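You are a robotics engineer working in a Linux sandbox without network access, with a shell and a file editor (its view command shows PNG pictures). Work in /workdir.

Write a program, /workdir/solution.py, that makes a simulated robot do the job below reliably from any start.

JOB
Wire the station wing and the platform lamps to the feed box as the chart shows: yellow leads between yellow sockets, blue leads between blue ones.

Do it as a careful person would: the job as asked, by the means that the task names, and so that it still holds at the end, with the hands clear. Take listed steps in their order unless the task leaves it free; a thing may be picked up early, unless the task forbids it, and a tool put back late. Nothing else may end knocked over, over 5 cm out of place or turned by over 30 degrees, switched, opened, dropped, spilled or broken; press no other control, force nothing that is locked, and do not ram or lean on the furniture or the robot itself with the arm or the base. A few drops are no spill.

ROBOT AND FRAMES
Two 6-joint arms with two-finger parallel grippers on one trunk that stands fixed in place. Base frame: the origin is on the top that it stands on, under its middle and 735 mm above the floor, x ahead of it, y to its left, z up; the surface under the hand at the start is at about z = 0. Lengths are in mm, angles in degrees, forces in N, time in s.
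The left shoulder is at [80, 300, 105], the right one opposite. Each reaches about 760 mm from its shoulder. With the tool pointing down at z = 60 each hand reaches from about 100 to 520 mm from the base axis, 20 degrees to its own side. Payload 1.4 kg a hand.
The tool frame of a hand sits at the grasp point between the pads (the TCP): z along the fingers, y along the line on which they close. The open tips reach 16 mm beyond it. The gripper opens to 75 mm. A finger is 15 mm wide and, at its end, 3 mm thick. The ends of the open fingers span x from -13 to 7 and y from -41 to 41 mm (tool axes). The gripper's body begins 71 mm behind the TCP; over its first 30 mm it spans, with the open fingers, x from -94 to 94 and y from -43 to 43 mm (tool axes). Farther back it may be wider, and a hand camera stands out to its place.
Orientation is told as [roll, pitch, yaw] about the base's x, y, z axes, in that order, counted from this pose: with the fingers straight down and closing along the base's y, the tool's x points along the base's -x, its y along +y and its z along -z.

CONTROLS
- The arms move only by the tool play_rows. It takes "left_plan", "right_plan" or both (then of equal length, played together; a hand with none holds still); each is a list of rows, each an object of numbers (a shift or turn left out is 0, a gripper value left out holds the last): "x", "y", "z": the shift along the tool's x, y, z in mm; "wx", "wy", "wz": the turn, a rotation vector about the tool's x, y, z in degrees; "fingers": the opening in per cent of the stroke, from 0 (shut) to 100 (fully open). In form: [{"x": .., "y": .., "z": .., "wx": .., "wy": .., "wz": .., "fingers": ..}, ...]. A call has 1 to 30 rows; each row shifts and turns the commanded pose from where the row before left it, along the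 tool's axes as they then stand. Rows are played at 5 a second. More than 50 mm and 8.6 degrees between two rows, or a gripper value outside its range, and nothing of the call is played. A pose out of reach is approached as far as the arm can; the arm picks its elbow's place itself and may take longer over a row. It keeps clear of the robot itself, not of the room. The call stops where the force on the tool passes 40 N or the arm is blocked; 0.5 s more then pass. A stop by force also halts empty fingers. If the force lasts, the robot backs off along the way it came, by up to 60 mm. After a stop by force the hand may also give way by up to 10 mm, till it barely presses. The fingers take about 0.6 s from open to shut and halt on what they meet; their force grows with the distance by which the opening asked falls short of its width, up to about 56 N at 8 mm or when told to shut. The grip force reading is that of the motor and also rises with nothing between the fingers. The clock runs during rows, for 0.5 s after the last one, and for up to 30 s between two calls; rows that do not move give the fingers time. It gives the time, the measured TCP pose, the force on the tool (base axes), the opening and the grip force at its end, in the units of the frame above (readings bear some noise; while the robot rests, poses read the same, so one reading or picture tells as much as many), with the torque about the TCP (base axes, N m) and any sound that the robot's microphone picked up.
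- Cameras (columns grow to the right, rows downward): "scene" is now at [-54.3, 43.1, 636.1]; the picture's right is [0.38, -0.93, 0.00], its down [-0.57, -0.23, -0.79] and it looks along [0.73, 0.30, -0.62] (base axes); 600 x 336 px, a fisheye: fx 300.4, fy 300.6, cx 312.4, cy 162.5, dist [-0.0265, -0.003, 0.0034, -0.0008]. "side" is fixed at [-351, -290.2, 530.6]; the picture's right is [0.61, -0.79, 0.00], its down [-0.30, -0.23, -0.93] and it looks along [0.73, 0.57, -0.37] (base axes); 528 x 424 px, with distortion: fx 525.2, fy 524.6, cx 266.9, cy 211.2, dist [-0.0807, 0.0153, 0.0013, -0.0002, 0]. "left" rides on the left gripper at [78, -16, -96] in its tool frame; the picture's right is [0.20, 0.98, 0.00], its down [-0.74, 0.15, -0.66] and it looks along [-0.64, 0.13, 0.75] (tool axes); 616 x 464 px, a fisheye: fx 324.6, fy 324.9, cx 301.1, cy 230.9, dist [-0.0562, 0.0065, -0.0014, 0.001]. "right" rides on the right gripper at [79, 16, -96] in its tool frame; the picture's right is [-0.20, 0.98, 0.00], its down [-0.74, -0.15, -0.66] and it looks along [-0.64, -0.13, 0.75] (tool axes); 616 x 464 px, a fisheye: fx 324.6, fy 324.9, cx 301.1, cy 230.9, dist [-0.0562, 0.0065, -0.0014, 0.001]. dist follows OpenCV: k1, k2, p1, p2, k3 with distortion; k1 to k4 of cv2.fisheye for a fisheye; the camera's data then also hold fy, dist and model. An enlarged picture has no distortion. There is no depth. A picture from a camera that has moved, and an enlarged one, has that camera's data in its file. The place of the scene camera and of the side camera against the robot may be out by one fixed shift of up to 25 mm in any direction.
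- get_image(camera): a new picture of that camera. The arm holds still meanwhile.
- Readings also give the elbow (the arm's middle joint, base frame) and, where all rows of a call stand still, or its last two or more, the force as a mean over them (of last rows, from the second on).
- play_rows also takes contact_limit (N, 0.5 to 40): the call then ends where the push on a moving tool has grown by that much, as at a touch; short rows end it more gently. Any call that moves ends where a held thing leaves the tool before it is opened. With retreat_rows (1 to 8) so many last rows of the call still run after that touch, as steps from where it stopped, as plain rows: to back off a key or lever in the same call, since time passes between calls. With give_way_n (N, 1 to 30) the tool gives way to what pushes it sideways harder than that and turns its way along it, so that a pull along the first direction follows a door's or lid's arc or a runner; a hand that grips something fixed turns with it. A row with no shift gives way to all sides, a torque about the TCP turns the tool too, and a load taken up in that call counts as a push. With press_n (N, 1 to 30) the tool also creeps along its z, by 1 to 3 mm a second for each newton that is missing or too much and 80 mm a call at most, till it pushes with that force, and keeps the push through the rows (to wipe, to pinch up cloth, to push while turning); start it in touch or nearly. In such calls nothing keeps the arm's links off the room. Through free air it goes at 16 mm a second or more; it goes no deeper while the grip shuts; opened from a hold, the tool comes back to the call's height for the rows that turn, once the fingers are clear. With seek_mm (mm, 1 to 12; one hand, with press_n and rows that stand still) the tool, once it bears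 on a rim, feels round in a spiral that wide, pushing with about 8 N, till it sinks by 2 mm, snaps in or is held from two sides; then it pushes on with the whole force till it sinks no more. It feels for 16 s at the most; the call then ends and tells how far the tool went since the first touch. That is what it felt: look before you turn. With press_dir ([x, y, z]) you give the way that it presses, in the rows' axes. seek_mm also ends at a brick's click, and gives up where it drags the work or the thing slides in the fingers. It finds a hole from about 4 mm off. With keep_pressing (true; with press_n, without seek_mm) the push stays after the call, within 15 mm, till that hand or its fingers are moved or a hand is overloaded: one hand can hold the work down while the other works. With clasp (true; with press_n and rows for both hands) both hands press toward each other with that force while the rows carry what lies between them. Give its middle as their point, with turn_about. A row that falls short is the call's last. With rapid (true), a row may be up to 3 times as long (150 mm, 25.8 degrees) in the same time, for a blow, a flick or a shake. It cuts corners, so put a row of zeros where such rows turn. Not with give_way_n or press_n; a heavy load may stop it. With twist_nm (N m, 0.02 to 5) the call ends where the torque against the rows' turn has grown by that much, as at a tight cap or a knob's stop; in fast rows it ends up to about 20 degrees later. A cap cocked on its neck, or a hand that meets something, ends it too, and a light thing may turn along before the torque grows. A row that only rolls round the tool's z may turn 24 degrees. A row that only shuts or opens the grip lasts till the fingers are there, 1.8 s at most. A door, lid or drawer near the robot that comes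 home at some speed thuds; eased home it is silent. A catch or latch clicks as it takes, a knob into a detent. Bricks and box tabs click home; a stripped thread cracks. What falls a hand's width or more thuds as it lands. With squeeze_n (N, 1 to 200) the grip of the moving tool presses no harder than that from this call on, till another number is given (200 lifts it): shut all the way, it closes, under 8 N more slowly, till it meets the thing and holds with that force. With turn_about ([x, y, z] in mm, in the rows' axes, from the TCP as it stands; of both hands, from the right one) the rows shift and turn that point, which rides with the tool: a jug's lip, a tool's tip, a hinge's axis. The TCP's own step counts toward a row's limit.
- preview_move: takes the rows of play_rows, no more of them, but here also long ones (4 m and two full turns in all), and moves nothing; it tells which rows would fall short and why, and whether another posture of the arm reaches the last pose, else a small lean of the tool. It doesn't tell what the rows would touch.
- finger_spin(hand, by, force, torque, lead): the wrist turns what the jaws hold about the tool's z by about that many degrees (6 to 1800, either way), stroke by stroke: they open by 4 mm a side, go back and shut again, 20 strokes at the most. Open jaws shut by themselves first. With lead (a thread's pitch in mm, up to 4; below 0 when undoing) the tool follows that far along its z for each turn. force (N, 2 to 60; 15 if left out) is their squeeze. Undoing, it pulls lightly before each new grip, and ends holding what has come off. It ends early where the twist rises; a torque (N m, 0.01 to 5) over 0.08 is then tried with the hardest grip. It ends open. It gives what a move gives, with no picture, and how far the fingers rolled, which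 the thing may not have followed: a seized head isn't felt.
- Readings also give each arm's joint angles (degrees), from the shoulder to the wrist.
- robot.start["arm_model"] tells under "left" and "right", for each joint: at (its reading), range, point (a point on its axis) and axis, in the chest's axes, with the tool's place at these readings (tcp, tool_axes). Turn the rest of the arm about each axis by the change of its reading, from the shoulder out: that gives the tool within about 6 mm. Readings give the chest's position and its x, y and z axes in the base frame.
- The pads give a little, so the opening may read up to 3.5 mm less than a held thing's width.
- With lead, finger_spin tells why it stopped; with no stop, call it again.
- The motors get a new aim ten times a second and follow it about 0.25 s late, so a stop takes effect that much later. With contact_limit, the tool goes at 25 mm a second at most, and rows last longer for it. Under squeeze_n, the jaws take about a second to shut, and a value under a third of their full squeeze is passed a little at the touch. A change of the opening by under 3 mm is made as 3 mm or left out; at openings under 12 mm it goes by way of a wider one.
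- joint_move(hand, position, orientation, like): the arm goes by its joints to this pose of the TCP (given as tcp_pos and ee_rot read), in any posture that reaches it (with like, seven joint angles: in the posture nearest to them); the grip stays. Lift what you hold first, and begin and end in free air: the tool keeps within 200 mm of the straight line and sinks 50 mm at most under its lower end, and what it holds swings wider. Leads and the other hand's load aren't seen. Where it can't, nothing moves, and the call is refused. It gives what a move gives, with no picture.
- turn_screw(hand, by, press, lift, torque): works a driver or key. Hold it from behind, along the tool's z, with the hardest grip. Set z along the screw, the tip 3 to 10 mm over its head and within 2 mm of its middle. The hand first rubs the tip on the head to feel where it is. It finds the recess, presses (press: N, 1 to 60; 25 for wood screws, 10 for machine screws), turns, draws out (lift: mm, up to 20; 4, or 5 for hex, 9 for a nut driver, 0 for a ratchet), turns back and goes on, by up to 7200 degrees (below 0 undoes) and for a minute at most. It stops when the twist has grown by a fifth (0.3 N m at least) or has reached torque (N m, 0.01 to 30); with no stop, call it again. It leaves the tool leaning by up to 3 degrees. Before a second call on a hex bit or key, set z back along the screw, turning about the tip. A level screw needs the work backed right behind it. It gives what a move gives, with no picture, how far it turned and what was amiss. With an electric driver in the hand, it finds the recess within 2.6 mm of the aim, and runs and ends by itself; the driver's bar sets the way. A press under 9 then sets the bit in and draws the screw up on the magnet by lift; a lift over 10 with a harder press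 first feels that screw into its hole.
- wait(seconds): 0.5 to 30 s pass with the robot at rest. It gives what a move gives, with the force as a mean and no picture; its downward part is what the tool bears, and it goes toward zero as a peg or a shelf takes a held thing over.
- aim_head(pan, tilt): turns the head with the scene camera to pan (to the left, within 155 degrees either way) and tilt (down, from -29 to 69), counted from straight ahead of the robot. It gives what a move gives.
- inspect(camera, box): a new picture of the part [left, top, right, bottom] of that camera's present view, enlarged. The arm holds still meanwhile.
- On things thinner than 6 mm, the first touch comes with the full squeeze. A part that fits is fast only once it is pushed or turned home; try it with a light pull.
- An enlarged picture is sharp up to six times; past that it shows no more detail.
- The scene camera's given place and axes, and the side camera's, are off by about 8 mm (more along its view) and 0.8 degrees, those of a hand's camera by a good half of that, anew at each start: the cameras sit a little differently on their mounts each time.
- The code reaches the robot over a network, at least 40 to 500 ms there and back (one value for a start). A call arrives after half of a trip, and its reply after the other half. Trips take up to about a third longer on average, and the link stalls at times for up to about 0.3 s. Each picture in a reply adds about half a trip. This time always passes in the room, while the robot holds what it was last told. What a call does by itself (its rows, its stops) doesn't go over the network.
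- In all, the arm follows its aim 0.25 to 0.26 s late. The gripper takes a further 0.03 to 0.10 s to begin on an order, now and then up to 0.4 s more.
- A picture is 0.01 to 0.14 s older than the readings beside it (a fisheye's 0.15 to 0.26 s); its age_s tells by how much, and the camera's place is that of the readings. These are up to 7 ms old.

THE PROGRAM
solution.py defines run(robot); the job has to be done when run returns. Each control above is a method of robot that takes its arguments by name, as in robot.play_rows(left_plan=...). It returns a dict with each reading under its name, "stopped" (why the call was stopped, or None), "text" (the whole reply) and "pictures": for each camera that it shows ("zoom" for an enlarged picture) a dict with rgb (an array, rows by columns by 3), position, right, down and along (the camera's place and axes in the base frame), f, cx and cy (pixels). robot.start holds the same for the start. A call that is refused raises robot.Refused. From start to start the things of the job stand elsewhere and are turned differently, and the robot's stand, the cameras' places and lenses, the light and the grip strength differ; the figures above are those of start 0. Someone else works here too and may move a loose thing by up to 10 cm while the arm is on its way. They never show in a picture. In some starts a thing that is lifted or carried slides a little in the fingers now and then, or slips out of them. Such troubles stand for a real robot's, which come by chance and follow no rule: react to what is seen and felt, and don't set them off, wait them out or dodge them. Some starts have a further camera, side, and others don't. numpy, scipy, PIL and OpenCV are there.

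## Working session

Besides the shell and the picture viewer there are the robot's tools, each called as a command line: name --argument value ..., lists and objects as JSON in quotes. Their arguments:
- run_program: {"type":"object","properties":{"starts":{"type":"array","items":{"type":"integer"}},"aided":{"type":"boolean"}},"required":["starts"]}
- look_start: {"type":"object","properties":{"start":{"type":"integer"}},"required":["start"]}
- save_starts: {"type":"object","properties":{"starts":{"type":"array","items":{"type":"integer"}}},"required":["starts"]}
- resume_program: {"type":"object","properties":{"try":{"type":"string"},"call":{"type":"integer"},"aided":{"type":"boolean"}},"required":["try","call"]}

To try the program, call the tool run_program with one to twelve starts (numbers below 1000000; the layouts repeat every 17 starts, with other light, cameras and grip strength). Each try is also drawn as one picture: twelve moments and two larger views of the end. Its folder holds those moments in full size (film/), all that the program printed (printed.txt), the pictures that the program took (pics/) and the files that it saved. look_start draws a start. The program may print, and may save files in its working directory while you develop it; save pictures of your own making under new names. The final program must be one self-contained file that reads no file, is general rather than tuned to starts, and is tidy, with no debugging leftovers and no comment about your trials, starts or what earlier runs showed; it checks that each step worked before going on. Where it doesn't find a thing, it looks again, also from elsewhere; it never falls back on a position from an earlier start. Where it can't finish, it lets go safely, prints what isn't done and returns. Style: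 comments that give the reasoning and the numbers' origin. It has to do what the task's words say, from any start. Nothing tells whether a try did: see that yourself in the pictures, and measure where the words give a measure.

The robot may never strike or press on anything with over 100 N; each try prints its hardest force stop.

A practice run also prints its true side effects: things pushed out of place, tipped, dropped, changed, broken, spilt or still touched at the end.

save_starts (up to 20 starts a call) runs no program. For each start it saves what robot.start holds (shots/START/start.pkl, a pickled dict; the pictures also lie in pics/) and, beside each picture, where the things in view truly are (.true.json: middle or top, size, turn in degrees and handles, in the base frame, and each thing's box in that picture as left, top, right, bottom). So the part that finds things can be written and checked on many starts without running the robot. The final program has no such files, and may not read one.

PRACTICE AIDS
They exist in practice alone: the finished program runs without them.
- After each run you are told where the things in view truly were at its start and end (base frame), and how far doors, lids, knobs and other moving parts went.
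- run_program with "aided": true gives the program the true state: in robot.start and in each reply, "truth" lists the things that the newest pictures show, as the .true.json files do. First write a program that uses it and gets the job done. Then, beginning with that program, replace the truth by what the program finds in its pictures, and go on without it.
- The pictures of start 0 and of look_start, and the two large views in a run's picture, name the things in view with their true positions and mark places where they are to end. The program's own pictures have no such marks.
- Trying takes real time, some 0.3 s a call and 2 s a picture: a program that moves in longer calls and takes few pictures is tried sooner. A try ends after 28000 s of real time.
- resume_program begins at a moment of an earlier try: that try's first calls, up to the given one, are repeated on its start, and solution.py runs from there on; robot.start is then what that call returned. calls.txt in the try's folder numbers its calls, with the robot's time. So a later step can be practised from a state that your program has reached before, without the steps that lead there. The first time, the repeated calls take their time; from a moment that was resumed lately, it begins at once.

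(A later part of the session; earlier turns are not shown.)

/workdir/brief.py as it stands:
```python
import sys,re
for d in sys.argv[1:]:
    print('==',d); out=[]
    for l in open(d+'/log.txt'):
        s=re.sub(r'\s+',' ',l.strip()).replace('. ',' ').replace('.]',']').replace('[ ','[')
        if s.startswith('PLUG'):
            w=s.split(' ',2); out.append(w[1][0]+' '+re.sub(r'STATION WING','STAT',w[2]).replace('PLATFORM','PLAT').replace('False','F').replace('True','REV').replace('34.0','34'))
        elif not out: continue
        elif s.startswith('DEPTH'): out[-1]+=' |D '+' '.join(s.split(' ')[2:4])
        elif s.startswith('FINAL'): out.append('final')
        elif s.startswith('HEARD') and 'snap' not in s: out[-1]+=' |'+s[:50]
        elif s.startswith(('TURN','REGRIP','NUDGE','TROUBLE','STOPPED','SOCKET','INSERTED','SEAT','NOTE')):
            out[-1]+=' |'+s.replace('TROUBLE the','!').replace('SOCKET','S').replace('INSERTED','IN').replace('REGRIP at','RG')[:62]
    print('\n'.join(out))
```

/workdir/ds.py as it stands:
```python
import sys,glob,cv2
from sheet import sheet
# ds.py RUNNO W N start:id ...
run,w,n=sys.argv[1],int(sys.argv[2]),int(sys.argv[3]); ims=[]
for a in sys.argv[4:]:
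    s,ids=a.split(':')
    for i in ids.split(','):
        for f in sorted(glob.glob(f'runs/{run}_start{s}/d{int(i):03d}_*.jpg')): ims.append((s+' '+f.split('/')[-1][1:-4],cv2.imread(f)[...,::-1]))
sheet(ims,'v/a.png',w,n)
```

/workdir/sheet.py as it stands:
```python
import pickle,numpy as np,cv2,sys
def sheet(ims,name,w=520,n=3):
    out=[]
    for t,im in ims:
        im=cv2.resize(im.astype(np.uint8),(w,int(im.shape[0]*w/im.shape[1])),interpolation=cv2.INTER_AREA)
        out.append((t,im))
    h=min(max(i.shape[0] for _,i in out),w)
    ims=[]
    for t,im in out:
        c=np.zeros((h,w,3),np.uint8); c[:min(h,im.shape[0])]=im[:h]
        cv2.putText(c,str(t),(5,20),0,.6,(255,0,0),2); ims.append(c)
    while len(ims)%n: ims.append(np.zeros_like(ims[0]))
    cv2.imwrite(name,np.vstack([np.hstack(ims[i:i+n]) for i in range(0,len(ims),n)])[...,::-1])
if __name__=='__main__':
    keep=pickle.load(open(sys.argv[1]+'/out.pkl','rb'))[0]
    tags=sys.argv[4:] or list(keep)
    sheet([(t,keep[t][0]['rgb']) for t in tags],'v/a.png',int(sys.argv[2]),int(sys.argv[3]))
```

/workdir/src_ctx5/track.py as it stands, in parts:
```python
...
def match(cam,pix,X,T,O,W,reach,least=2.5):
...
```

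run_program --starts '[64,60,51,58,55,49]'

```text
start 64: the program crashed; ended at 824 s after 574 calls; force stops 0; side effects: none; picture: runs/020_start64/film.png
truly, at the start (base frame, mm): yellow lead middle [475.0, 542.0, 2.0]; yellow plug middle [400.0, 407.0, 6.0], turned 158.0 degrees; yellow plug middle [437.0, 392.0, 6.0], turned 158.0 degrees; yellow lead middle [265.0, 55.0, 2.0]; yellow plug middle [350.0, 159.0, 6.0], turned 165.0 degrees; yellow plug middle [389.0, 149.0, 6.0], turned 165.0 degrees; blue lead middle [537.0, 498.0, 2.0]; blue plug middle [498.0, 348.0, 6.0], turned 173.0 degrees; blue plug middle [538.0, 344.0, 6.0], turned 173.0 degrees; blue lead middle [352.0, 187.0, 2.0]; blue plug middle [444.0, 279.0, 6.0], turned 162.0 degrees; blue plug middle [482.0, 267.0, 6.0], turned 162.0 degrees; scatter jar middle [543.0, -168.0, 396.0], turned -147.0 degrees; wiring chart middle [648.0, 31.0, 133.0], turned -135.0 degrees; model goods van middle [556.0, -153.0, 527.0], turned 43.0 degrees; scatter jar middle [618.0, -93.0, 396.0], turned -138.0 degrees
truly, at the end (base frame, mm): yellow lead middle [556.0, 287.0, 53.0]; yellow plug middle [445.0, 147.0, 52.0], turned 25.0 degrees; yellow plug middle [653.0, 354.0, 52.0], turned 46.0 degrees; yellow lead middle [276.0, 13.0, 29.0]; yellow plug middle [341.0, 171.0, 6.0], turned -178.0 degrees; yellow plug middle [348.0, 50.0, 52.0], turned -135.0 degrees; blue lead middle [478.0, 270.0, 32.0]; blue plug middle [421.0, 123.0, 52.0], turned 87.0 degrees; blue plug middle [594.0, 401.0, 7.0], turned 20.0 degrees; blue lead middle [303.0, 123.0, 23.0]; blue plug middle [444.0, 279.0, 6.0], turned 161.0 degrees; blue plug middle [325.0, 26.0, 52.0], turned -135.0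 degrees; scatter jar middle [543.0, -168.0, 396.0], turned -147.0 degrees; model goods van middle [556.0, -153.0, 527.0], turned 43.0 degrees; scatter jar middle [618.0, -93.0, 396.0], turned -138.0 degrees
Traceback (most recent call last):
  File "solution.py", line 1569, in run
    job.work()
    ~~~~~~~~^^
  File "solution.py", line 1558, in work
    while (choice := self.choose()) and self.arm.reply['t'] < LIMIT:
                     ~~~~~~~~~~~^^
  File "solution.py", line 1499, in choose
    say('    option', lead.colour, end.pair, apply(end.plug, MIDDLE).round(0), round(heading_of(end.plug[:3, 0])), round(cost), round(effort), grip, round(leeway, 1))
                                                                                                                                ~~~~~^^^^^^^^
OverflowError: cannot convert float infinity to integer

start 60: the program ran to its end; ended at 983 s after 810 calls; force stops 0; side effects: none; picture: runs/020_start60/film.png
truly, at the start (base frame, mm): yellow lead middle [517.0, 423.0, 2.0]; yellow plug middle [367.0, 383.0, 6.0], turned 112.0 degrees; yellow plug middle [383.0, 347.0, 6.0], turned 112.0 degrees; yellow lead middle [251.0, 59.0, 2.0]; yellow plug middle [361.0, 168.0, 6.0], turned 127.0 degrees; yellow plug middle [385.0, 136.0, 6.0], turned 127.0 degrees; blue lead middle [640.0, 383.0, 16.0]; blue plug middle [509.0, 322.0, 6.0], turned 131.0 degrees; blue plug middle [536.0, 291.0, 6.0], turned 131.0 degrees; blue lead middle [194.0, 199.0, 2.0]; blue plug middle [294.0, 317.0, 6.0], turned 132.0 degrees; blue plug middle [321.0, 287.0, 6.0], turned 132.0 degrees; scatter jar middle [543.0, -168.0, 396.0], turned -147.0 degrees; wiring chart middle [648.0, 31.0, 133.0], turned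 -135.0 degrees; model goods van middle [556.0, -153.0, 527.0], turned 43.0 degrees; scatter jar middle [618.0, -93.0, 396.0], turned -138.0 degrees
truly, at the end (base frame, mm): yellow lead middle [558.0, 290.0, 50.0]; yellow plug middle [446.0, 147.0, 52.0], turned 87.0 degrees; yellow plug middle [653.0, 354.0, 52.0], turned 47.0 degrees; yellow lead middle [414.0, 137.0, 60.0]; yellow plug middle [556.0, 257.0, 52.0], turned -90.0 degrees; yellow plug middle [349.0, 50.0, 52.0], turned -136.0 degrees; blue lead middle [564.0, 275.0, 49.0]; blue plug middle [421.0, 123.0, 52.0], turned 114.0 degrees; blue plug middle [603.0, 306.0, 15.0], turned -111.0 degrees; blue lead middle [378.0, 140.0, 48.0]; blue plug middle [532.0, 233.0, 53.0], turned -127.0 degrees; blue plug middle [325.0, 26.0, 52.0], turned -130.0 degrees; scatter jar middle [543.0, -168.0, 396.0], turned -147.0 degrees; model goods van middle [556.0, -153.0, 527.0], turned 43.0 degrees; scatter jar middle [618.0, -93.0, 396.0], turned -138.0 degrees
[('Sb', None), ('Wb', 13.1), ('Lb', 11.5), ('Pb', 13.8), ('Sy', 13.5), ('Wy', 13.2), ('Ly', 13.8), ('Py', 14.0)]

start 51: the program ran to its end; ended at 894 s after 688 calls; force stops 0; side effects: none; picture: runs/020_start51/film.png
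truly, at the start (base frame, mm): yellow lead middle [552.0, 424.0, 3.0]; yellow plug middle [402.0, 391.0, 6.0], turned 114.0 degrees; yellow plug middle [415.0, 352.0, 6.0], turned 111.0 degrees; yellow lead middle [331.0, 86.0, 16.0]; yellow plug middle [389.0, 219.0, 6.0], turned 161.0 degrees; yellow plug middle [427.0, 205.0, 6.0], turned 161.0 degrees; blue lead middle [569.0, 482.0, 3.0]; blue plug middle [507.0, 344.0, 6.0], turned 153.0 degrees; blue plug middle [541.0, 328.0, 6.0], turned 159.0 degrees; blue lead middle [248.0, 166.0, 2.0]; blue plug middle [283.0, 316.0, 6.0], turned 159.0 degrees; blue plug middle [321.0, 302.0, 6.0], turned 159.0 degrees; scatter jar middle [543.0, -168.0, 396.0], turned -147.0 degrees; model goods van middle [556.0, -153.0, 527.0], turned 43.0 degrees; wiring chart middle [640.0, 8.0, 133.0], turned -135.0 degrees; scatter jar middle [618.0, -93.0, 396.0], turned -138.0 degrees
truly, at the end (base frame, mm): yellow lead middle [523.0, 279.0, 54.0]; yellow plug middle [445.0, 147.0, 52.0], turned 88.0 degrees; yellow plug middle [653.0, 354.0, 52.0], turned 58.0 degrees; yellow lead middle [411.0, 147.0, 63.0]; yellow plug middle [556.0, 258.0, 52.0], turned -57.0 degrees; yellow plug middle [349.0, 50.0, 52.0], turned -135.0 degrees; blue lead middle [525.0, 257.0, 44.0]; blue plug middle [421.0, 123.0, 52.0], turned 115.0 degrees; blue plug middle [629.0, 330.0, 52.0], turned 56.0 degrees; blue lead middle [399.0, 119.0, 60.0]; blue plug middle [532.0, 234.0, 52.0], turned -132.0 degrees; blue plug middle [325.0, 26.0, 52.0], turned -129.0 degrees; scatter jar middle [543.0, -168.0, 396.0], turned -147.0 degrees; model goods van middle [556.0, -153.0, 527.0], turned 43.0 degrees; scatter jar middle [618.0, -93.0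, 396.0], turned -138.0 degrees
[('Sb', 13.8), ('Wb', 13.8), ('Lb', 13.6), ('Pb', 13.9), ('Sy', 12.9), ('Wy', 13.3), ('Ly', 13.5), ('Py', 13.9)]

start 58: the program ran to its end; ended at 1011 s after 695 calls; force stops 0; side effects: none; picture: runs/020_start58/film.png
truly, at the start (base frame, mm): yellow lead middle [250.0, 306.0, 2.0]; yellow plug middle [179.0, 169.0, 6.0], turned 160.0 degrees; yellow plug middle [216.0, 156.0, 6.0], turned 160.0 degrees; yellow lead middle [338.0, -89.0, 2.0]; yellow plug middle [299.0, 50.0, 6.0], turned -153.0 degrees; yellow plug middle [335.0, 69.0, 6.0], turned -153.0 degrees; blue lead middle [341.0, 318.0, 2.0]; blue plug middle [287.0, 173.0, 6.0], turned 167.0 degrees; blue plug middle [326.0, 164.0, 6.0], turned 167.0 degrees; blue lead middle [128.0, -75.0, 2.0]; blue plug middle [197.0, 63.0, 6.0], turned 146.0 degrees; blue plug middle [230.0, 40.0, 6.0], turned 146.0 degrees; wiring chart middle [635.0, 29.0, 133.0], turned -90.0 degrees; scatter jar middle [703.0, 265.0, 396.0], turned -102.0 degrees; scatter jar middle [703.0, 371.0, 396.0], turned -93.0 degrees; scatter jar middle [703.0, 159.0, 396.0], turned -75.0 degrees
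truly, at the end (base frame, mm): yellow lead middle [395.0, 185.0, 62.0]; yellow plug middle [411.0, 19.0, 52.0], turned 91.0 degrees; yellow plug middle [411.0, 312.0, 52.0], turned 84.0 degrees; yellow lead middle [390.0, -23.0, 59.0]; yellow plug middle [411.0, 175.0, 52.0], turned -130.0 degrees; yellow plug middle [411.0, -118.0, 52.0], turned -84.0 degrees; blue lead middle [399.0, 168.0, 65.0]; blue plug middle [411.0, -15.0, 52.0], turned 86.0 degrees; blue plug middle [411.0, 278.0, 52.0], turned 88.0 degrees; blue lead middle [377.0, -34.0, 48.0]; blue plug middle [411.0, 141.0, 52.0], turned -130.0 degrees; blue plug middle [411.0, -152.0, 52.0], turned -94.0 degrees; scatter jar middle [703.0, 265.0, 396.0], turned -102.0 degrees; scatter jar middle [703.0, 371.0, 396.0], turned -93.0 degrees; model goods van middle [702.0, 299.0, 527.0], turned 88.0 degrees; scatter jar middle [703.0, -135.0, 396.0], turned -102.0 degrees
[('Sb', 13.7), ('Wb', 14.1), ('Lb', 13.9), ('Pb', 13.8), ('Sy', 14.0), ('Wy', 14.7), ('Ly', 14.0), ('Py', 13.1)]

start 55: the program ran to its end; ended at 1322 s after 936 calls; force stops 0; side effects: none; picture: runs/020_start55/film.png
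truly, at the start (base frame, mm): yellow lead middle [261.0, 655.0, 2.0]; yellow plug middle [225.0, 504.0, 6.0], turned 174.0 degrees; yellow plug middle [265.0, 500.0, 6.0], turned 174.0 degrees; yellow lead middle [347.0, 164.0, 2.0]; yellow plug middle [333.0, 308.0, 6.0], turned -163.0 degrees; yellow plug middle [372.0, 319.0, 6.0], turned -163.0 degrees; blue lead middle [350.0, 573.0, 2.0]; blue plug middle [339.0, 439.0, 6.0], turned 149.0 degrees; blue plug middle [352.0, 418.0, 6.0], turned 142.0 degrees; blue lead middle [205.0, 195.0, 2.0]; blue plug middle [198.0, 349.0, 6.0], turned 175.0 degrees; blue plug middle [237.0, 346.0, 6.0], turned 175.0 degrees
truly, at the end (base frame, mm): yellow lead middle [372.0, 496.0, 49.0]; yellow plug middle [411.0, 319.0, 52.0], turned 101.0 degrees; yellow plug middle [411.0, 612.0, 52.0], turned 91.0 degrees; yellow lead middle [394.0, 300.0, 62.0]; yellow plug middle [411.0, 475.0, 52.0], turned -89.0 degrees; yellow plug middle [411.0, 182.0, 52.0], turned -90.0 degrees; blue lead middle [368.0, 466.0, 47.0]; blue plug middle [411.0, 285.0, 52.0], turned 132.0 degrees; blue plug middle [411.0, 578.0, 52.0], turned 77.0 degrees; blue lead middle [450.0, 294.0, 62.0]; blue plug middle [411.0, 441.0, 52.0], turned -92.0 degrees; blue plug middle [411.0, 148.0, 52.0], turned -29.0 degrees; scatter jar middle [703.0, 271.0, 396.0], turned -93.0 degrees; scatter jar middle [703.0, 377.0, 396.0], turned -84.0 degrees; model goods van middle [702.0, 323.0, 527.0], turned 90.0 degrees; scatter jar middle [703.0, 165.0, 396.0], turned -102.0 degrees
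[('Sb', 13.9), ('Wb', 13.4), ('Lb', 14.0), ('Pb', 14.6), ('Sy', 13.8), ('Wy', 13.7), ('Ly', 13.8), ('Py', 13.3)]

start 49: the program ran to its end; ended at 742 s after 620 calls; force stops 0; side effects: none; picture: runs/020_start49/film.png
truly, at the start (base frame, mm): yellow lead middle [547.0, 475.0, 2.0]; yellow plug middle [414.0, 396.0, 6.0], turned 129.0 degrees; yellow plug middle [439.0, 364.0, 6.0], turned 129.0 degrees; yellow lead middle [344.0, 161.0, 4.0]; yellow plug middle [390.0, 303.0, 6.0], turned 154.0 degrees; yellow plug middle [426.0, 285.0, 6.0], turned 154.0 degrees; blue lead middle [631.0, 432.0, 2.0]; blue plug middle [514.0, 347.0, 6.0], turned 115.0 degrees; blue plug middle [531.0, 311.0, 6.0], turned 115.0 degrees; blue lead middle [297.0, 101.0, 2.0]; blue plug middle [402.0, 214.0, 6.0], turned 129.0 degrees; blue plug middle [428.0, 183.0, 6.0], turned 129.0 degrees; scatter jar middle [543.0, -168.0, 396.0], turned -147.0 degrees; wiring chart middle [629.0, 0.0, 133.0], turned -134.0 degrees; model goods van middle [556.0, -153.0, 527.0], turned 43.0 degrees; scatter jar middle [618.0, -93.0, 396.0], turned -138.0 degrees
truly, at the end (base frame, mm): yellow lead middle [546.0, 296.0, 51.0]; yellow plug middle [446.0, 147.0, 52.0], turned 24.0 degrees; yellow plug middle [653.0, 354.0, 52.0], turned 60.0 degrees; yellow lead middle [408.0, 139.0, 59.0]; yellow plug middle [556.0, 258.0, 52.0], turned -130.0 degrees; yellow plug middle [349.0, 50.0, 52.0], turned -135.0 degrees; blue lead middle [541.0, 279.0, 58.0]; blue plug middle [421.0, 123.0, 52.0], turned 27.0 degrees; blue plug middle [629.0, 330.0, 53.0], turned 46.0 degrees; blue lead middle [393.0, 118.0, 61.0]; blue plug middle [532.0, 234.0, 52.0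], turned -132.0 degrees; blue plug middle [325.0, 26.0, 52.0], turned -136.0 degrees; scatter jar middle [543.0, -168.0, 396.0], turned -147.0 degrees; model goods van middle [556.0, -153.0, 527.0], turned 43.0 degrees; scatter jar middle [618.0, -93.0, 396.0], turned -138.0 degrees
[('Sb', 12.5), ('Wb', 13.6), ('Lb', 13.3), ('Pb', 13.9), ('Sy', 13.7), ('Wy', 13.7), ('Ly', 13.6), ('Py', 14.0)]
```

```bash
cd /workdir && python3 brief.py runs/020_start{64,60,51,58,55,49} | cut -c1-210
```

```text
== runs/020_start64
b PLAT [-57 46 5] 115 (-15, F, 0) 6.1 27.1 |RG [-150 40 6] 125 |S -231.8 0 |IN True 91.7 |D 12.8 0.67
b STAT [-76 145 5] -53 (5, F, 0) 18.5 97.2 |RG [-70 220 6] -13 |! plug does not sit well in the fingers
y PLAT [-40 -102 5] 120 (-15, F, -2) -1.1 154.6 |NUDGE 15 [-28.06 -101.98 0 ] [16, 22, 10, 27, 2, 25, 24, 27, 2
y PLAT [-58 -106 5] 131 (-25, F, 2) 2.0 185.4 |NUDGE 12 [-59.06 -122.37 0 ] [19, 25, 12, 30, 4, 28, 26, 29, 2
b STAT [-55 222 5] -54 (15, REV, -2) -7.0 219.6 |NUDGE 15 [-36.79 222.49 0 ] [-25, -21, -30, -19, -35, 0, -3, 6
b STAT [-66 217 6] -68 (-25, F, 0) 10.8 258.2 |! plug is not clearly seen
y PLAT [-57 -107 5] 130 (-25, F, 0) 7.1 280.2 |RG [-190 -100 6] 130 |S -197.8 0 |IN True 361.3 |D 14.3 0.75
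y STAT [-180 108 6] -67 (15, F, 0) 18.4 367.1 |RG [-150 80 6] -57 |S 231.8 0 |IN True 441.4 |D 13.7 0.78
b STAT [-66 217 6] -68 (-25, F, 0) 10.6 447.3 |! plug is not clearly seen
b STAT [-66 217 6] -68 (-25, F, 0) 10.7 468.9 |! plug is not clearly seen
b STAT [-66 217 6] -68 (-25, F, 0) 10.6 491.4 |! plug is not clearly seen
y WING [-218 94 6] -119 (15, F, 0) 20.0 513.1 |RG [-270 120 6] -169 |! plug does not sit well in the fingers
y WING [-269 120 5] -158 (15, F, 0) 20.0 566.9 |RG [-270 60 6] -158 |S -60.95 40 |IN True 630.3 |D 14.1 0.68
b WING [-107 120 5] -53 (15, F, 0) 20.0 635.9 |RG [-110 80 6] -53 |S -94.95 40 |IN True 727.2 |D 13.9 0.69
b STAT [-56 202 6] -111 (-25, F, 0) 9.8 733.1 |RG [-110 140 6] -41 |S 197.8 0 |! plug has slid in the fingers
== runs/020_start60
b STAT [-39 106 6] -94 (-15, F, 2) 1.1 22.8 |NUDGE 12 [-27.48 106.47 0 ] [-18, -13, -23, -10, -29, 13, 8, 1
y PLAT [-36 -115 5] 83 (15, F, -2) -1.8 53.3 |NUDGE 12 [-25.99 -114.89 0 ] [14, 20, 8, 25, 1, 25, 24, 26, 22
y PLAT [-49 -114 5] 89 (5, F, 0) 4.1 82.0 |RG [-130 -120 6] 89 |S -197.8 0 |IN True 145.8 |D 14.1 0.71
b STAT [-53 107 6] -103 (-5, F, 0) 3.3 150.8 |RG [-90 40 6] -63 |! plug does not sit well in the fingers
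b STAT [-92 42 6] -81 (15, F, 0) 9.4 200.6 |RG [-90 0 6] -71 |! plug does not sit well in the fingers
b PLAT [-188 -54 6] 87 (34, F, 0) 17.9 248.2 |S -231.8 0 |IN True 309.9 |D 14.2 0.71
y STAT [-184 38 6] -113 (15, F, 0) 18.2 315.1 |RG [-170 0 6] -83 |S 231.8 0 |IN True 383.9 |D 14.1 0.82
b STAT [-93 4 6] -89 (15, F, 0) 20.0 389.3 |RG [-90 -20 6] -79 |! plug does not sit well in the fingers
b STAT [-91 -16 6] -91 (15, F, 0) 20.0 434.3 |RG [-90 -40 6] -81 |! plug does not sit well in the fingers
b STAT [-87 -33 6] -91 (15, F, 0) 20.0 481.2 |RG [-90 -60 6] -91 |! plug does not sit well in the fingers
y WING [-221 52 6] -108 (15, F, 0) 20.0 532.3 |RG [-190 20 6] -78 |S -60.95 40 |IN True 586.2 |D 14.4 0.67
b STAT [-86 -54 6] -80 (34, F, 0) 12.3 591.2 |S 197.8 0 |! plug has slid in the fingers
b WING [-75 119 6] -105 (-5, F, 0) 20.0 639.4 |RG [-70 120 6] -45 |! plug does not sit well in the fingers
b WING [-73 114 5] -62 (15, F, 0) 20.0 689.6 |RG [-90 120 6] -42 |S -94.95 40 |IN True 755.8 |D 14.1 0.72
b LAMPS [-223 -54 6] 123 (34, F, 0) 20.0 760.9 |RG [-230 -20 6] 123 |! plug does not sit well in the fingers
b LAMPS [-227 -26 6] 122 (34, F, 0) 20.0 812.0 |S 60.95 0 |IN True 863.7 |D 11.8 0.82
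y LAMPS [-83 -109 5] 96 (-15, F, 2) 20.0 868.8 |RG [-130 -120 6] 96 |S 94.95 0 |IN False 944.6 |D 10.1 0.71 |SEAT 94.95 10.1 26 0 |SEATED True 971.3 |D 13.9 0.72
final |D 13.1 0.71 |D 11.5 0.78 |D 13.8 0.55 |D 13.5 0.86 |D 13.2 0.76 |D 13.8 0.68 |D 14.0 0.71
== runs/020_start51
b STAT [-61 136 6] -66 (-15, F, 0) 14.7 25.2 |RG [-190 180 6] -26 |S 197.8 0 |IN True 118.5 |D 13.5 0.76
y PLAT [-53 -36 5] 115 (-25, F, 0) 6.2 124.0 |RG [-150 -40 6] 125 |S -197.8 0 |IN True 190.9 |D 14.3 0.71
y STAT [-166 64 6] -113 (15, F, 0) 19.1 196.3 |RG [-110 20 6] -63 |S 231.8 10 |IN True 263.4 |D 13.2 0.67
b PLAT [-197 -43 5] 114 (34, F, 0) 18.0 268.9 |S -231.8 0 |IN True 318.9 |D 13.8 0.77
y WING [-202 83 6] -110 (15, F, 0) 20.0 324.1 |RG [-110 80 6] -50 |S -60.95 40 |IN True 384.8 |D 14.1 0.7
b WING [-58 91 6] -126 (-25, F, 0) 8.9 390.1 |RG [-70 0 6] -66 |S -94.95 40 |! plug has slid in the fingers
b WING [-69 0 6] -94 (-5, F, 0) 20.0 458.8 |RG [-130 -40 6] -84 |S -94.95 40 |! plug has slid in the fingers
b WING [-124 -36 6] -110 (-15, F, 0) 4.7 523.0 |RG [-130 -60 6] -90 |S -94.95 40 |IN True 601.6 |D 13.9 0.7
b LAMPS [-230 -62 6] 130 (34, F, 0) 20.0 607.0 |RG [-190 -60 6] 130 |! plug does not sit well in the fingers
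b LAMPS [-189 -61 6] 129 (34, F, 0) 20.0 656.4 |RG [-150 -60 6] 129 |! plug does not sit well in the fingers
b LAMPS [-150 -61 5] 129 (34, F, 0) 14.2 708.0 |S 60.95 0 |IN True 755.3 |D 13.6 0.8
y LAMPS [-89 -54 5] 116 (15, F, 0) 5.2 760.6 |RG [-130 -60 6] 116 |! plug does not sit well in the fingers
y LAMPS [-132 -64 5] 117 (34, F, 0) 11.5 815.0 |RG [-170 -80 6] 117 |S 94.95 0 |IN True 880.6 |D 13.5 0.75
final |D 13.8 0.7 |D 13.8 0.72 |D 13.6 0.78 |D 13.9 0.8 |D 12.9 0.69 |D 13.3 0.64 |D 13.5 0.75 |D 13.9 0.74
== runs/020_start58
y PLAT [-76 -14 5] 117 (5, F, 0) 5.7 31.1 |RG [-170 -120 6] -163 |S -197.8 0 |IN True 116.6 |D 14.9 0.66
b STAT [-85 86 5] -103 (15, F, 0) 12.0 123.8 |RG [-90 60 6] -93 |! plug does not sit well in the fingers
b STAT [-74 60 5] -84 (34, F, 0) 16.2 182.0 |S 197.8 0 |IN True 247.7 |D 14.3 0.7
b PLAT [-183 -42 6] 56 (34, F, 0) 18.0 254.2 |S -231.8 -5 |IN True 327.1 |D 14.7 0.66
y STAT [-194 78 6] -110 (34, F, 0) 17.9 334.5 |RG [-190 40 6] -110 |! plug does not sit well in the fingers
y STAT [-196 38 6] -110 (34, F, 0) 13.9 395.1 |S 231.8 0 |IN True 455.7 |D 13.7 0.7
b LAMPS [-208 -23 5] 124 (15, F, 0) 20.0 462.2 |RG [-250 -60 6] 174 |S 60.95 -40 |IN True 568.6 |D 13.8 0.71
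y LAMPS [-111 -32 6] 118 (15, F, 0) 14.2 575.2 |RG [-70 0 6] 68 |S 94.95 -40 |IN True 648.7 |D 13.8 0.73
y WING [-228 93 6] -132 (34, F, 0) 20.0 655.0 |RG [-230 60 6] -132 |! plug does not sit well in the fingers
y WING [-233 62 6] -131 (34, F, 0) 11.9 713.1 |RG [-270 60 6] -131 |! plug does not sit well in the fingers
y WING [-277 60 6] -131 (34, F, 0) 20.0 773.4 |RG [-250 40 6] -131 |! plug does not sit well in the fingers
b WING [-124 96 6] -105 (34, F, 0) 20.0 834.9 |S -94.95 0 |IN True 897.0 |D 14.7 0.73
y WING [-257 40 6] -131 (34, F, 0) 20.0 903.6 |RG [-230 20 6] -131 |S -60.95 0 |IN True 990.8 |D 14.7 0.7
final |D 13.7 0.72 |D 14.1 0.74 |D 13.9 0.63 |D 13.8 0.71 |D 14.0 0.67 |D 14.7 0.69 |D 14.0 0.69 |D 13.1 0.59
== runs/020_start55
y PLAT [-39 -64 6] 106 (-25, F, -2) -0.1 31.2 |NUDGE 12 [-27.46 -63.98 0 ] [28, 28, 27, 27, 20, 28, 27, 28, 2
b STAT [-58 39 6] -128 (-25, F, -2) 3.0 59.8 |RG [-130 20 6] -108 |S 197.8 0 |! plug has slid in the fingers
y PLAT [-52 -65 5] 113 (-25, F, 0) 3.6 125.4 |RG [-130 -60 6] 113 |S -197.8 0 |IN True 199.9 |D 13.9 0.71
b STAT [-134 19 6] -122 (15, F, 0) 14.5 205.2 |RG [-130 -20 6] -92 |! plug does not sit well in the fingers
y STAT [-146 122 6] -95 (15, F, 0) 18.1 259.1 |RG [-230 100 6] -95 |! plug does not sit well in the fingers
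b STAT [-128 -12 6] -114 (15, F, 0) 16.9 316.2 |RG [-130 -60 6] -114 |S 197.8 0 |! plug has slid in the fingers
b PLAT [-174 -37 5] 86 (34, F, 0) 10.0 380.5 |RG [-170 -20 6] 76 |! plug does not sit well in the fingers
b PLAT [-174 -20 5] 78 (34, F, 0) 11.7 435.8 |RG [-170 0 6] 78 |! plug does not sit well in the fingers
y STAT [-229 107 6] -104 (34, F, 0) 8.6 492.8 |S 231.8 0 |IN True 542.5 |D 13.8 0.79
b PLAT [-174 3 5] 82 (34, F, 0) 8.6 548.5 |RG [-250 0 6] 82 |NOTE ["left hand out of reach, approached as far as the arm ca |! plug is not in the fingers |NOTE anchored [2.53 -6.85 3.13 4.21 -0.85 3.04] [0.11 0
b STAT [-131 -51 6] -129 (15, F, 0) 14.2 602.0 |RG [-150 -80 6] -129 |S 197.8 0 |IN True 681.6 |D 13.6 0.8
b PLAT [-231 -5 5] 90 (-5, F, -2) 1.9 687.6 |NUDGE 12 [-220.11 -5.28 0 ] [9, 13, -8, 12, -23, 23, 28, 19, 3 |NOTE ["left hand out of reach, approached as far as the arm ca |NOTE ["left hand out of reach, approa
b PLAT [-231 -5 5] 90 (15, REV, 0) 3.3 723.7 |TURN to [-270 0 6] 90
y WING [-205 125 6] -106 (15, F, 0) 20.0 762.8 |RG [-190 100 6] -96 |S -60.95 40 |IN True 834.9 |D 14.2 0.67
b WING [-68 57 6] -133 (-5, F, 0) 3.5 840.8 |RG [-110 40 6] -103 |! plug is not in the fingers
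b WING [-112 36 6] -109 (34, F, 0) 9.2 891.0 |! plug is not in the fingers
b WING [-112 36 6] -109 (15, F, 0) 17.0 923.3 |RG [-130 0 6] -109 |S -94.95 40 |IN True 986.0 |D 13.5 0.71
b LAMPS [-215 -33 5] 75 (34, F, 0) 20.0 991.8 |NOTE ["left hand out of reach, approached as far as the arm ca |! plug is not in the fingers |NOTE anchored [1.62 0.21 -0.28 1.79 -0.58 -0.28] [-0.05 -0.03 
b LAMPS [-222 -30 5] 78 (15, F, 0) 20.0 1027.6 |NOTE ["left hand out of reach, approached as far as the arm ca |! plug is not in the fingers |NOTE anchored [1.63 0.51 0.42 2.34 1.2 -2.27] [0.04 0.08 0.02 
b LAMPS [-225 -30 5] 80 (-5, F, 0) 20.0 1064.1 |NOTE ["left hand out of reach, approached as far as the arm ca |RG [-190 -40 6] 80 |NOTE anchored [-0.64 -0.64 -0.19 1.58 1.15 -1.7 ] [0 -0 -0.02  |S 60.95 0 |IN 
y LAMPS [-77 -75 6] 106 (-25, F, 0) 20.0 1145.6 |RG [-130 -80 6] 106 |S 94.95 0 |IN True 1230.3 |D 14.2 0.81
b PLAT [-150 -8 6] -141 (15, F, 0) 15.2 1235.9 |RG [-190 0 6] -141 |S -231.8 0 |IN True 1305.0 |D 14.5 0.73
final |D 13.9 0.81 |D 13.4 0.74 |D 14.0 0.75 |D 14.6 0.72 |D 13.8 0.74 |D 13.7 0.75 |D 13.8 0.75 |D 13.3 0.65
== runs/020_start49
b STAT [-55 117 6] -110 (-15, F, 0) 11.2 23.1 |RG [-190 -60 6] -90 |S 197.8 0 |IN True 96.4 |D 12.5 0.75
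b PLAT [-39 -52 5] 84 (15, F, -2) 0.8 101.8 |NUDGE 12 [-27.48 -51.84 0 ] [4, 9, -2, 13, -9, 21, 19, 23, 17,
b PLAT [-52 -43 6] 102 (-15, F, 0) 3.0 131.3 |RG [-170 -120 6] 102 |S -231.8 0 |IN True 223.6 |D 13.4 0.64
y PLAT [-106 25 5] 98 (15, F, 0) 15.7 228.8 |RG [-190 0 6] 108 |S -197.8 0 |! plug has slid in the fingers
y PLAT [-130 -50 6] 111 (34, F, 2) 14.3 287.6 |! plug is not clearly seen
y STAT [-158 90 6] -97 (5, F, 0) 18.4 312.2 |RG [-90 0 6] -57 |S 231.8 10 |IN True 385.9 |D 13.5 0.8
y PLAT [-193 0 5] 132 (15, F, 0) 11.5 391.2 |RG [-210 -20 6] 132 |S -197.8 0 |IN True 467.7 |D 14.0 0.74
y WING [-203 94 6] -123 (5, F, 0) 20.0 473.2 |RG [-250 160 6] 167 |S -60.95 40 |IN True 540.7 |D 13.9 0.64
b WING [-111 112 6] -74 (5, F, 0) 20.0 545.8 |RG [-110 100 6] -44 |S -94.95 40 |IN True 617.9 |D 13.5 0.71
b LAMPS [-81 -48 6] 88 (34, F, 0) 15.6 623.0 |S 60.95 0 |IN True 676.8 |D 13.2 0.76
y LAMPS [-148 6 5] 114 (34, F, 0) 20.0 681.9 |S 94.95 0 |IN True 728.3 |D 13.6 0.71
final |D 12.5 0.8 |D 13.6 0.73 |D 13.3 0.78 |D 13.9 0.71 |D 13.7 0.79 |D 13.7 0.62 |D 13.6 0.72 |D 14.0 0.73
```

```bash
cd /workdir && cat > held.py <<'EOF'
import sys,re
for d in sys.argv[1:]:
    print('==',d); out=[]; last=None
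    L=[re.sub(r'\s+',' ',l.strip()).replace('. ',' ').replace('.]',']').replace('[ ','[') for l in open(d+'/log.txt')]
    for i,s in enumerate(L):
        if s.startswith('PLUG'): out.append(s.split(' ')[1][0]+' '+re.search(r'\(([-\d]+)',s).group(1)); last=None
        elif s.startswith('held'):
            m=re.match(r'held \[(.*?)\] \[(.*?)\] (\S+) (\S+)',s)
            if not m: out[-1]+=' H?'; continue
            r=[float(v) for v in m.group(1).split()]; p=[float(v) for v in m.group(2).split()]
            cur=(r[1],p[0],p[2])
            if last is None or abs(cur[0]-last[0])>3 or abs(cur[1]-last[1])>1.5 or abs(cur[2]-last[2])>1.5:
                out[-1]+=f' #{L[i+1].split()[1]}(r{r[0]:.0f} p{r[1]:.0f} x{p[0]:.1f} z{p[2]:.1f} {m.group(3)} w{m.group(4)})'
            last=cur
        elif s.startswith('pivoted'): out[-1]+=' PIV'; last=None
        elif s.startswith('SOCKET'): out[-1]+=' S'
        elif s.startswith('TROUBLE'): out[-1]+=' !'+s[12:30]
    print('\n'.join(o for o in out if '#' in o))
EOF
python3 held.py runs/020_start{64,60,51,58,55,49} | cut -c1-230
```

```text
== runs/020_start64
b -15 #5(r-2 p-49 x0.6 z-0.3 0.73 w11.2) PIV #6(r0 p2 x1.2 z-0.4 0.89 w11.4) S
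b 5 #18(r2 p-28 x-0.4 z0.9 0.8 w11.2) PIV #19(r1 p-15 x10.1 z-2.9 0.46 w10.6) !plug does not sit 
y -25 #46(r-1 p-57 x3.0 z1.3 0.68 w11.2) PIV #47(r1 p-5 x2.1 z0.1 0.88 w11.4) S
y 15 #59(r1 p-17 x0.3 z0.8 0.85 w11.4) PIV #60(r-1 p2 x1.0 z-0.2 0.93 w11.9) S
y 15 #82(r-0 p-17 x-2.3 z1.5 0.87 w11.4) PIV #83(r1 p0 x-4.1 z-0.2 0.91 w11.4) !plug does not sit 
y 15 #89(r-2 p-17 x-3.0 z1.8 0.79 w11.4) PIV #90(r0 p1 x-2.1 z1.6 0.9 w11.9) S
b 15 #102(r1 p-18 x-0.7 z1.6 0.8 w11.4) PIV #103(r-1 p1 x-0.9 z-1.2 0.92 w11.4) S
b -25 #122(r-0 p-58 x2.9 z2.9 0.58 w11.2) PIV #123(r-1 p-1 x1.8 z-3.8 0.3 w10.1) S #125(r-0 p13 x1.9 z-2.6 0.33 w10.1) #126(r-3 p-6 x6.9 z-5.8 0.42 w9.9) !plug has slid in t
== runs/020_start60
y 5 #16(r-2 p-29 x-1.5 z0.6 0.84 w11.4) PIV #17(r1 p3 x-1.4 z0.3 0.89 w11.8) S
b -5 #29(r0 p-38 x0.5 z1.1 0.86 w11.4) PIV #30(r28 p-7 x1.3 z0.7 0.77 w10.3) !plug does not sit 
b 15 #35(r2 p-20 x-1.1 z1.0 0.89 w11.5) PIV #36(r32 p-10 x-1.2 z-5.4 0.7 w10.4) !plug does not sit 
b 34 #42(r-5 p0 x-0.2 z-0.7 0.9 w11.8) S
y 15 #57(r0 p-17 x-1.5 z0.6 0.87 w11.5) PIV #58(r1 p1 x-1.3 z0.2 0.92 w11.8) S #68(r0 p-3 x-1.1 z-0.0 0.8 w11.8)
b 15 #74(r1 p-21 x-2.7 z0.6 0.88 w11.5) PIV #75(r32 p-9 x-2.7 z-5.3 0.64 w10.4) !plug does not sit 
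b 15 #80(r1 p-21 x-1.9 z1.0 0.88 w11.5) PIV #81(r36 p-10 x-2.6 z-5.0 0.69 w10.6) !plug does not sit 
b 15 #88(r1 p-18 x-0.7 z0.3 0.85 w11.5) PIV #89(r28 p1 x-3.8 z0.6 0.79 w10.3) !plug does not sit 
y 15 #94(r0 p-17 x-1.9 z0.4 0.86 w11.5) PIV #95(r-1 p1 x-0.8 z0.0 0.93 w11.8) S
b 34 #107(r-5 p2 x-2.1 z-0.7 0.57 w11.7) S #109(r3 p9 x-4.8 z-1.6 0.56 w11.7) !plug has slid in t
b -5 #114(r0 p-38 x-0.9 z1.1 0.81 w11.4) PIV #115(r-1 p-9 x0.7 z0.0 0.89 w11.8) !plug does not sit 
b 15 #122(r1 p-18 x-2.6 z-0.2 0.88 w11.5) PIV #123(r3 p-2 x-2.3 z-1.9 0.56 w11.2) S
b 34 #136(r-5 p3 x-4.4 z-0.8 0.91 w11.7) PIV #137(r0 p3 x-3.5 z-0.0 0.91 w11.8) !plug does not sit 
b 34 #143(r-5 p2 x-3.1 z-0.9 0.91 w11.7) S
y -15 #158(r-6 p-50 x2.2 z0.3 0.78 w11.2) PIV #159(r11 p-3 x1.1 z0.3 0.81 w11.6) S
== runs/020_start51
b -15 #6(r1 p-48 x1.0 z0.2 0.76 w11.2) PIV #7(r-1 p1 x1.7 z-2.4 0.77 w9.9) S
y -25 #25(r-2 p-58 x-0.2 z1.3 0.67 w11.2) PIV #26(r-1 p-1 x-2.8 z2.4 0.89 w11.9) S
y 15 #38(r-0 p-18 x-1.2 z2.0 0.87 w11.4) PIV #39(r-1 p1 x-0.6 z-0.7 0.92 w11.4) S
b 34 #52(r-6 p1 x-2.1 z0.2 0.91 w11.4) S
y 15 #65(r-0 p-17 x-3.0 z1.4 0.84 w11.4) PIV #66(r-1 p0 x-1.7 z-2.2 0.92 w11.2) S
b -25 #78(r-0 p-57 x1.0 z0.7 0.75 w11.2) PIV #79(r-3 p-2 x1.5 z1.1 0.66 w11.4) S #81(r-3 p-8 x1.3 z1.1 0.84 w11.4) !plug has slid in t
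b -5 #86(r3 p-22 x2.2 z4.3 0.85 w11.4) PIV #87(r30 p-5 x2.4 z0.1 0.81 w10.1) S !plug has slid in t
b -15 #95(r26 p-28 x-2.3 z1.1 0.56 w10.3) PIV #96(r32 p-4 x-3.3 z1.2 0.76 w10.3) S
b 34 #109(r-1 p2 x-6.0 z0.1 0.61 w11.4) PIV #110(r0 p2 x-5.3 z0.7 0.93 w11.9) !plug does not sit 
b 34 #115(r-4 p2 x-3.9 z0.2 0.9 w11.9) PIV #116(r1 p1 x-3.6 z0.8 0.93 w11.9) !plug does not sit 
b 34 #121(r-3 p2 x-3.1 z0.3 0.91 w11.9) S
y 15 #133(r-3 p-18 x-3.1 z0.4 0.87 w11.4) PIV #134(r30 p2 x-4.8 z1.3 0.62 w10.1) !plug does not sit 
y 34 #139(r-4 p3 x-3.6 z0.7 0.9 w11.9) PIV #140(r33 p3 x-2.4 z1.7 0.62 w11.2) S
== runs/020_start58
y 5 #5(r-0 p-27 x-2.2 z-0.4 0.81 w11.4) PIV #6(r-4 p1 x-1.8 z-1.5 0.85 w11.4) S
b 15 #20(r2 p-19 x-1.8 z-0.2 0.85 w11.4) PIV #21(r-1 p1 x-3.6 z-0.4 0.84 w11.8) !plug does not sit 
b 34 #26(r3 p-0 x-2.7 z-0.8 0.84 w11.8) S
b 34 #39(r-2 p2 x-1.9 z-0.4 0.89 w11.4) S
y 34 #55(r2 p1 x-3.6 z-0.9 0.64 w11.4) PIV #56(r-1 p1 x-3.6 z0.3 0.87 w11.8) !plug does not sit 
y 34 #62(r5 p0 x-2.7 z-0.7 0.9 w11.8) S
b 15 #74(r-1 p-16 x-1.0 z0.8 0.86 w11.4) PIV #75(r-0 p1 x0.5 z0.3 0.9 w11.4) S #78(r-1 p-4 x0.8 z0.8 0.63 w11.4) #79(r-0 p0 x0.5 z0.4 0.78 w11.4)
y 15 #98(r0 p-18 x-1.2 z1.1 0.86 w11.4) PIV #99(r-0 p1 x0.9 z-0.1 0.9 w11.4) S
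y 34 #110(r29 p3 x-8.8 z-0.1 0.43 w11.8) PIV #111(r0 p2 x-7.8 z0.8 0.84 w11.8) !plug does not sit 
y 34 #117(r5 p2 x-5.5 z-0.5 0.84 w11.8) PIV #118(r-0 p1 x-4.4 z0.6 0.85 w11.8) !plug does not sit 
y 34 #124(r2 p2 x-6.5 z-0.7 0.53 w11.4) PIV #125(r1 p1 x-6.1 z1.3 0.59 w11.0) !plug does not sit 
b 34 #131(r5 p1 x-2.6 z-0.3 0.84 w11.8) S
y 34 #143(r6 p1 x-3.5 z-0.3 0.84 w11.8) PIV #144(r0 p2 x-2.6 z0.6 0.85 w11.8) S
== runs/020_start55
b -25 #10(r5 p-57 x2.9 z0.8 0.69 w11.6) PIV #11(r-2 p-1 x1.8 z1.0 0.64 w11.9) S #13(r-1 p-9 x1.4 z1.0 0.74 w11.9) !plug has slid in t
y -25 #18(r-2 p-58 x1.1 z-0.3 0.71 w11.9) PIV #19(r0 p2 x-0.9 z0.8 0.87 w11.9) S
b 15 #33(r0 p-16 x-0.8 z1.1 0.8 w11.9) PIV #34(r-4 p2 x-3.9 z-1.9 0.85 w11.9) !plug does not sit 
y 15 #40(r1 p-16 x-2.2 z0.4 0.87 w11.9) PIV #41(r0 p1 x-4.8 z0.4 0.9 w11.9) !plug does not sit 
b 15 #47(r-0 p-17 x-2.0 z0.4 0.84 w11.9) PIV #48(r2 p-2 x-2.2 z1.8 0.72 w11.9) S #50(r2 p-6 x-2.7 z0.8 0.75 w11.9) !plug has slid in t
b 34 #55(r-7 p3 x-6.5 z-0.5 0.82 w11.6) PIV #56(r0 p2 x-4.8 z0.6 0.9 w11.9) !plug does not sit 
b 34 #61(r-12 p9 x-7.3 z0.1 0.64 w11.6) PIV #62(r1 p2 x-4.8 z0.8 0.9 w11.9) !plug does not sit 
y 34 #68(r1 p4 x-1.9 z-0.9 0.9 w11.9) S #73(r3 p7 x-2.2 z-0.3 0.71 w11.9)
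b 34 #80(r-6 p1 x-4.8 z-0.5 0.88 w11.6) PIV !plug is not in the
b 15 #85(r25 p-15 x-2.5 z1.2 0.71 w10.7) PIV #86(r-3 p-5 x-3.0 z1.5 0.51 w11.6) S
b 15 #108(r20 p7 x-5.4 z-0.1 0.88 w11.9)
y 15 #113(r-0 p-16 x-1.3 z1.5 0.89 w11.9) PIV #114(r30 p1 x-1.0 z0.7 0.8 w10.1) S
b -5 #126(r-4 p-45 x4.4 z3.7 0.39 w9.9) PIV !plug is not in the
b 15 #135(r2 p-16 x-1.5 z1.0 0.85 w11.9) PIV #136(r-2 p2 x-3.2 z-0.6 0.86 w11.9) S
b -5 #156(r-9 p-42 x-1.4 z-0.9 0.66 w11.6) PIV #157(r1 p2 x-2.8 z0.9 0.91 w11.9) S
y -25 #169(r17 p-58 x1.0 z1.4 0.47 w11.0) PIV #170(r-1 p1 x-0.3 z-0.0 0.68 w11.9) S
b 15 #184(r1 p-14 x-3.3 z0.7 0.81 w11.9) PIV #185(r0 p1 x-2.1 z0.1 0.89 w11.9) S
== runs/020_start49
b -15 #6(r1 p-48 x-0.4 z2.9 0.77 w11.2) PIV #7(r1 p2 x-0.2 z1.2 0.88 w11.6) S #9(r0 p1 x1.5 z-0.4 0.82 w11.6)
b -15 #26(r-4 p-49 x1.1 z-2.0 0.7 w11.2) PIV #27(r1 p2 x-0.8 z-1.8 0.92 w11.6) S #39(r-9 p7 x-1.8 z-0.6 0.65 w11.6) #40(r1 p1 x-1.5 z-1.6 0.84 w11.6)
y 15 #48(r-2 p-17 x-1.5 z1.1 0.85 w11.6) PIV #49(r1 p-6 x-1.3 z1.1 0.79 w11.9) S !plug has slid in t
y 5 #60(r1 p-27 x-1.6 z1.4 0.86 w11.6) PIV #61(r-2 p1 x-1.3 z-2.2 0.9 w11.6) S
y 15 #74(r-3 p-18 x-2.4 z0.2 0.88 w11.6) PIV #75(r0 p-4 x-2.4 z1.3 0.72 w11.9) S
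y 5 #89(r3 p-26 x-1.5 z2.1 0.76 w11.6) PIV #90(r1 p-4 x0.2 z0.4 0.93 w11.6) S
b 5 #103(r1 p-26 x-2.7 z1.3 0.85 w11.6) PIV #104(r-0 p1 x-2.6 z-2.9 0.9 w11.2) S
b 34 #117(r-3 p0 x-2.4 z-0.3 0.91 w11.9) S
y 34 #131(r-5 p1 x-1.9 z0.3 0.9 w11.6) S
```

```bash
cd /workdir && python3 ds.py 020 400 4 60:29,30,35,36,114,115 51:78,79,81 55:10,11,13 && grep -h -B2 -A7 "^  landed" runs/020_start58/log.txt | grep "hover\|landed\|held\|grip" | cut -c1-120 | head -60
```

```text
  hover 0.8 0.6 -0.2
  landed [1.42 0.64 1.44] [-3.4, 1.9, 5.3]
  grip 11.4 51.2
  held [ -0. -27.  -0.] [-2.2 -1.3 -0.4] 0.81 11.4
   # 5 held
  grip 11.4 71.4
  hover 0.6 -0.9 -0.0
  landed [ 1.28 -1.59  0.89] [-1.2, 2.4, 8.6]
  grip 11.4 144.8
  held [  2. -19.   0.] [-1.8 -1.2 -0.2] 0.85 11.4
   # 20 held
  grip 11.8 161.6
  hover 1.1 1.1 -0.5
  landed [ 2.19 -1.57  0.46] [-3.1, 2.9, 7.7]
  grip 11.8 203.9
  held [ 3. -0. -0.] [-2.7 -1.3 -0.8] 0.84 11.8
   # 26 held
  held [ 2. -1. -0.] [-3.1 -1.1 -0.2] 0.86 11.8
  hover -1.1 1.2 0.7
  landed [1.72 2.56 0.38] [-1.8, 1.0, 2.7]
  grip 11.4 276.5
  held [-2.  2. -0.] [-1.9 -0.9 -0.4] 0.89 11.4
   # 39 held
  held [-2.  2. -1.] [-1.8 -1.  -0.2] 0.78 11.4
  hover -0.6 0.0 1.1
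  landed [ 3.45 -4.33  1.21] [0.5, 2.9, 7.2]
  grip 11.8 359.4
  held [ 2.  1. -0.] [-3.6 -1.  -0.9] 0.64 11.4
   # 55 held
  grip 11.8 374.0
  hover -0.2 1.6 0.4
  landed [ 2.25 -2.4   0.35] [0.3, 4.4, 9.0]
  grip 11.8 420.6
  held [ 5.  0. -0.] [-2.7 -0.9 -0.7] 0.9 11.8
   # 62 held
  held [ 7.  1. -0.] [-3.  -0.9 -0.9] 0.89 11.4
  hover -0.3 0.3 0.7
  landed [0.23 1.27 0.03] [-0.5, 0.4, 6.5]
  grip 11.4 483.9
  held [ -1. -16.  -0.] [-1.  -0.8  0.8] 0.86 11.4
   # 74 held
  grip 11.4 501.8
  hover -1.0 -0.5 1.1
  landed [ 0.38 -0.76  0.01] [-0.6, -0.2, 6.1]
  grip 11.4 600.1
  held [  0. -18.  -0.] [-1.2 -0.8  1.1] 0.86 11.4
   # 98 held
  grip 11.4 618.4
  hover 1.0 -1.0 -0.6
  landed [ 8.2  -5.61  1.55] [1.5, 2.9, 9.2]
  grip 11.8 676.5
  held [29.  3. -1.] [-8.8 -0.8 -0.1] 0.43 11.8
   # 110 held
  grip 11.8 692.6
  hover -0.2 0.4 -0.7
  landed [ 5.69 -4.29  0.74] [0.1, 1.6, 5.1]
  grip 11.8 737.2
  held [ 5.  2. -0.] [-5.5 -0.9 -0.5] 0.84 11.8
   # 117 held
  grip 11.8 752.7
```

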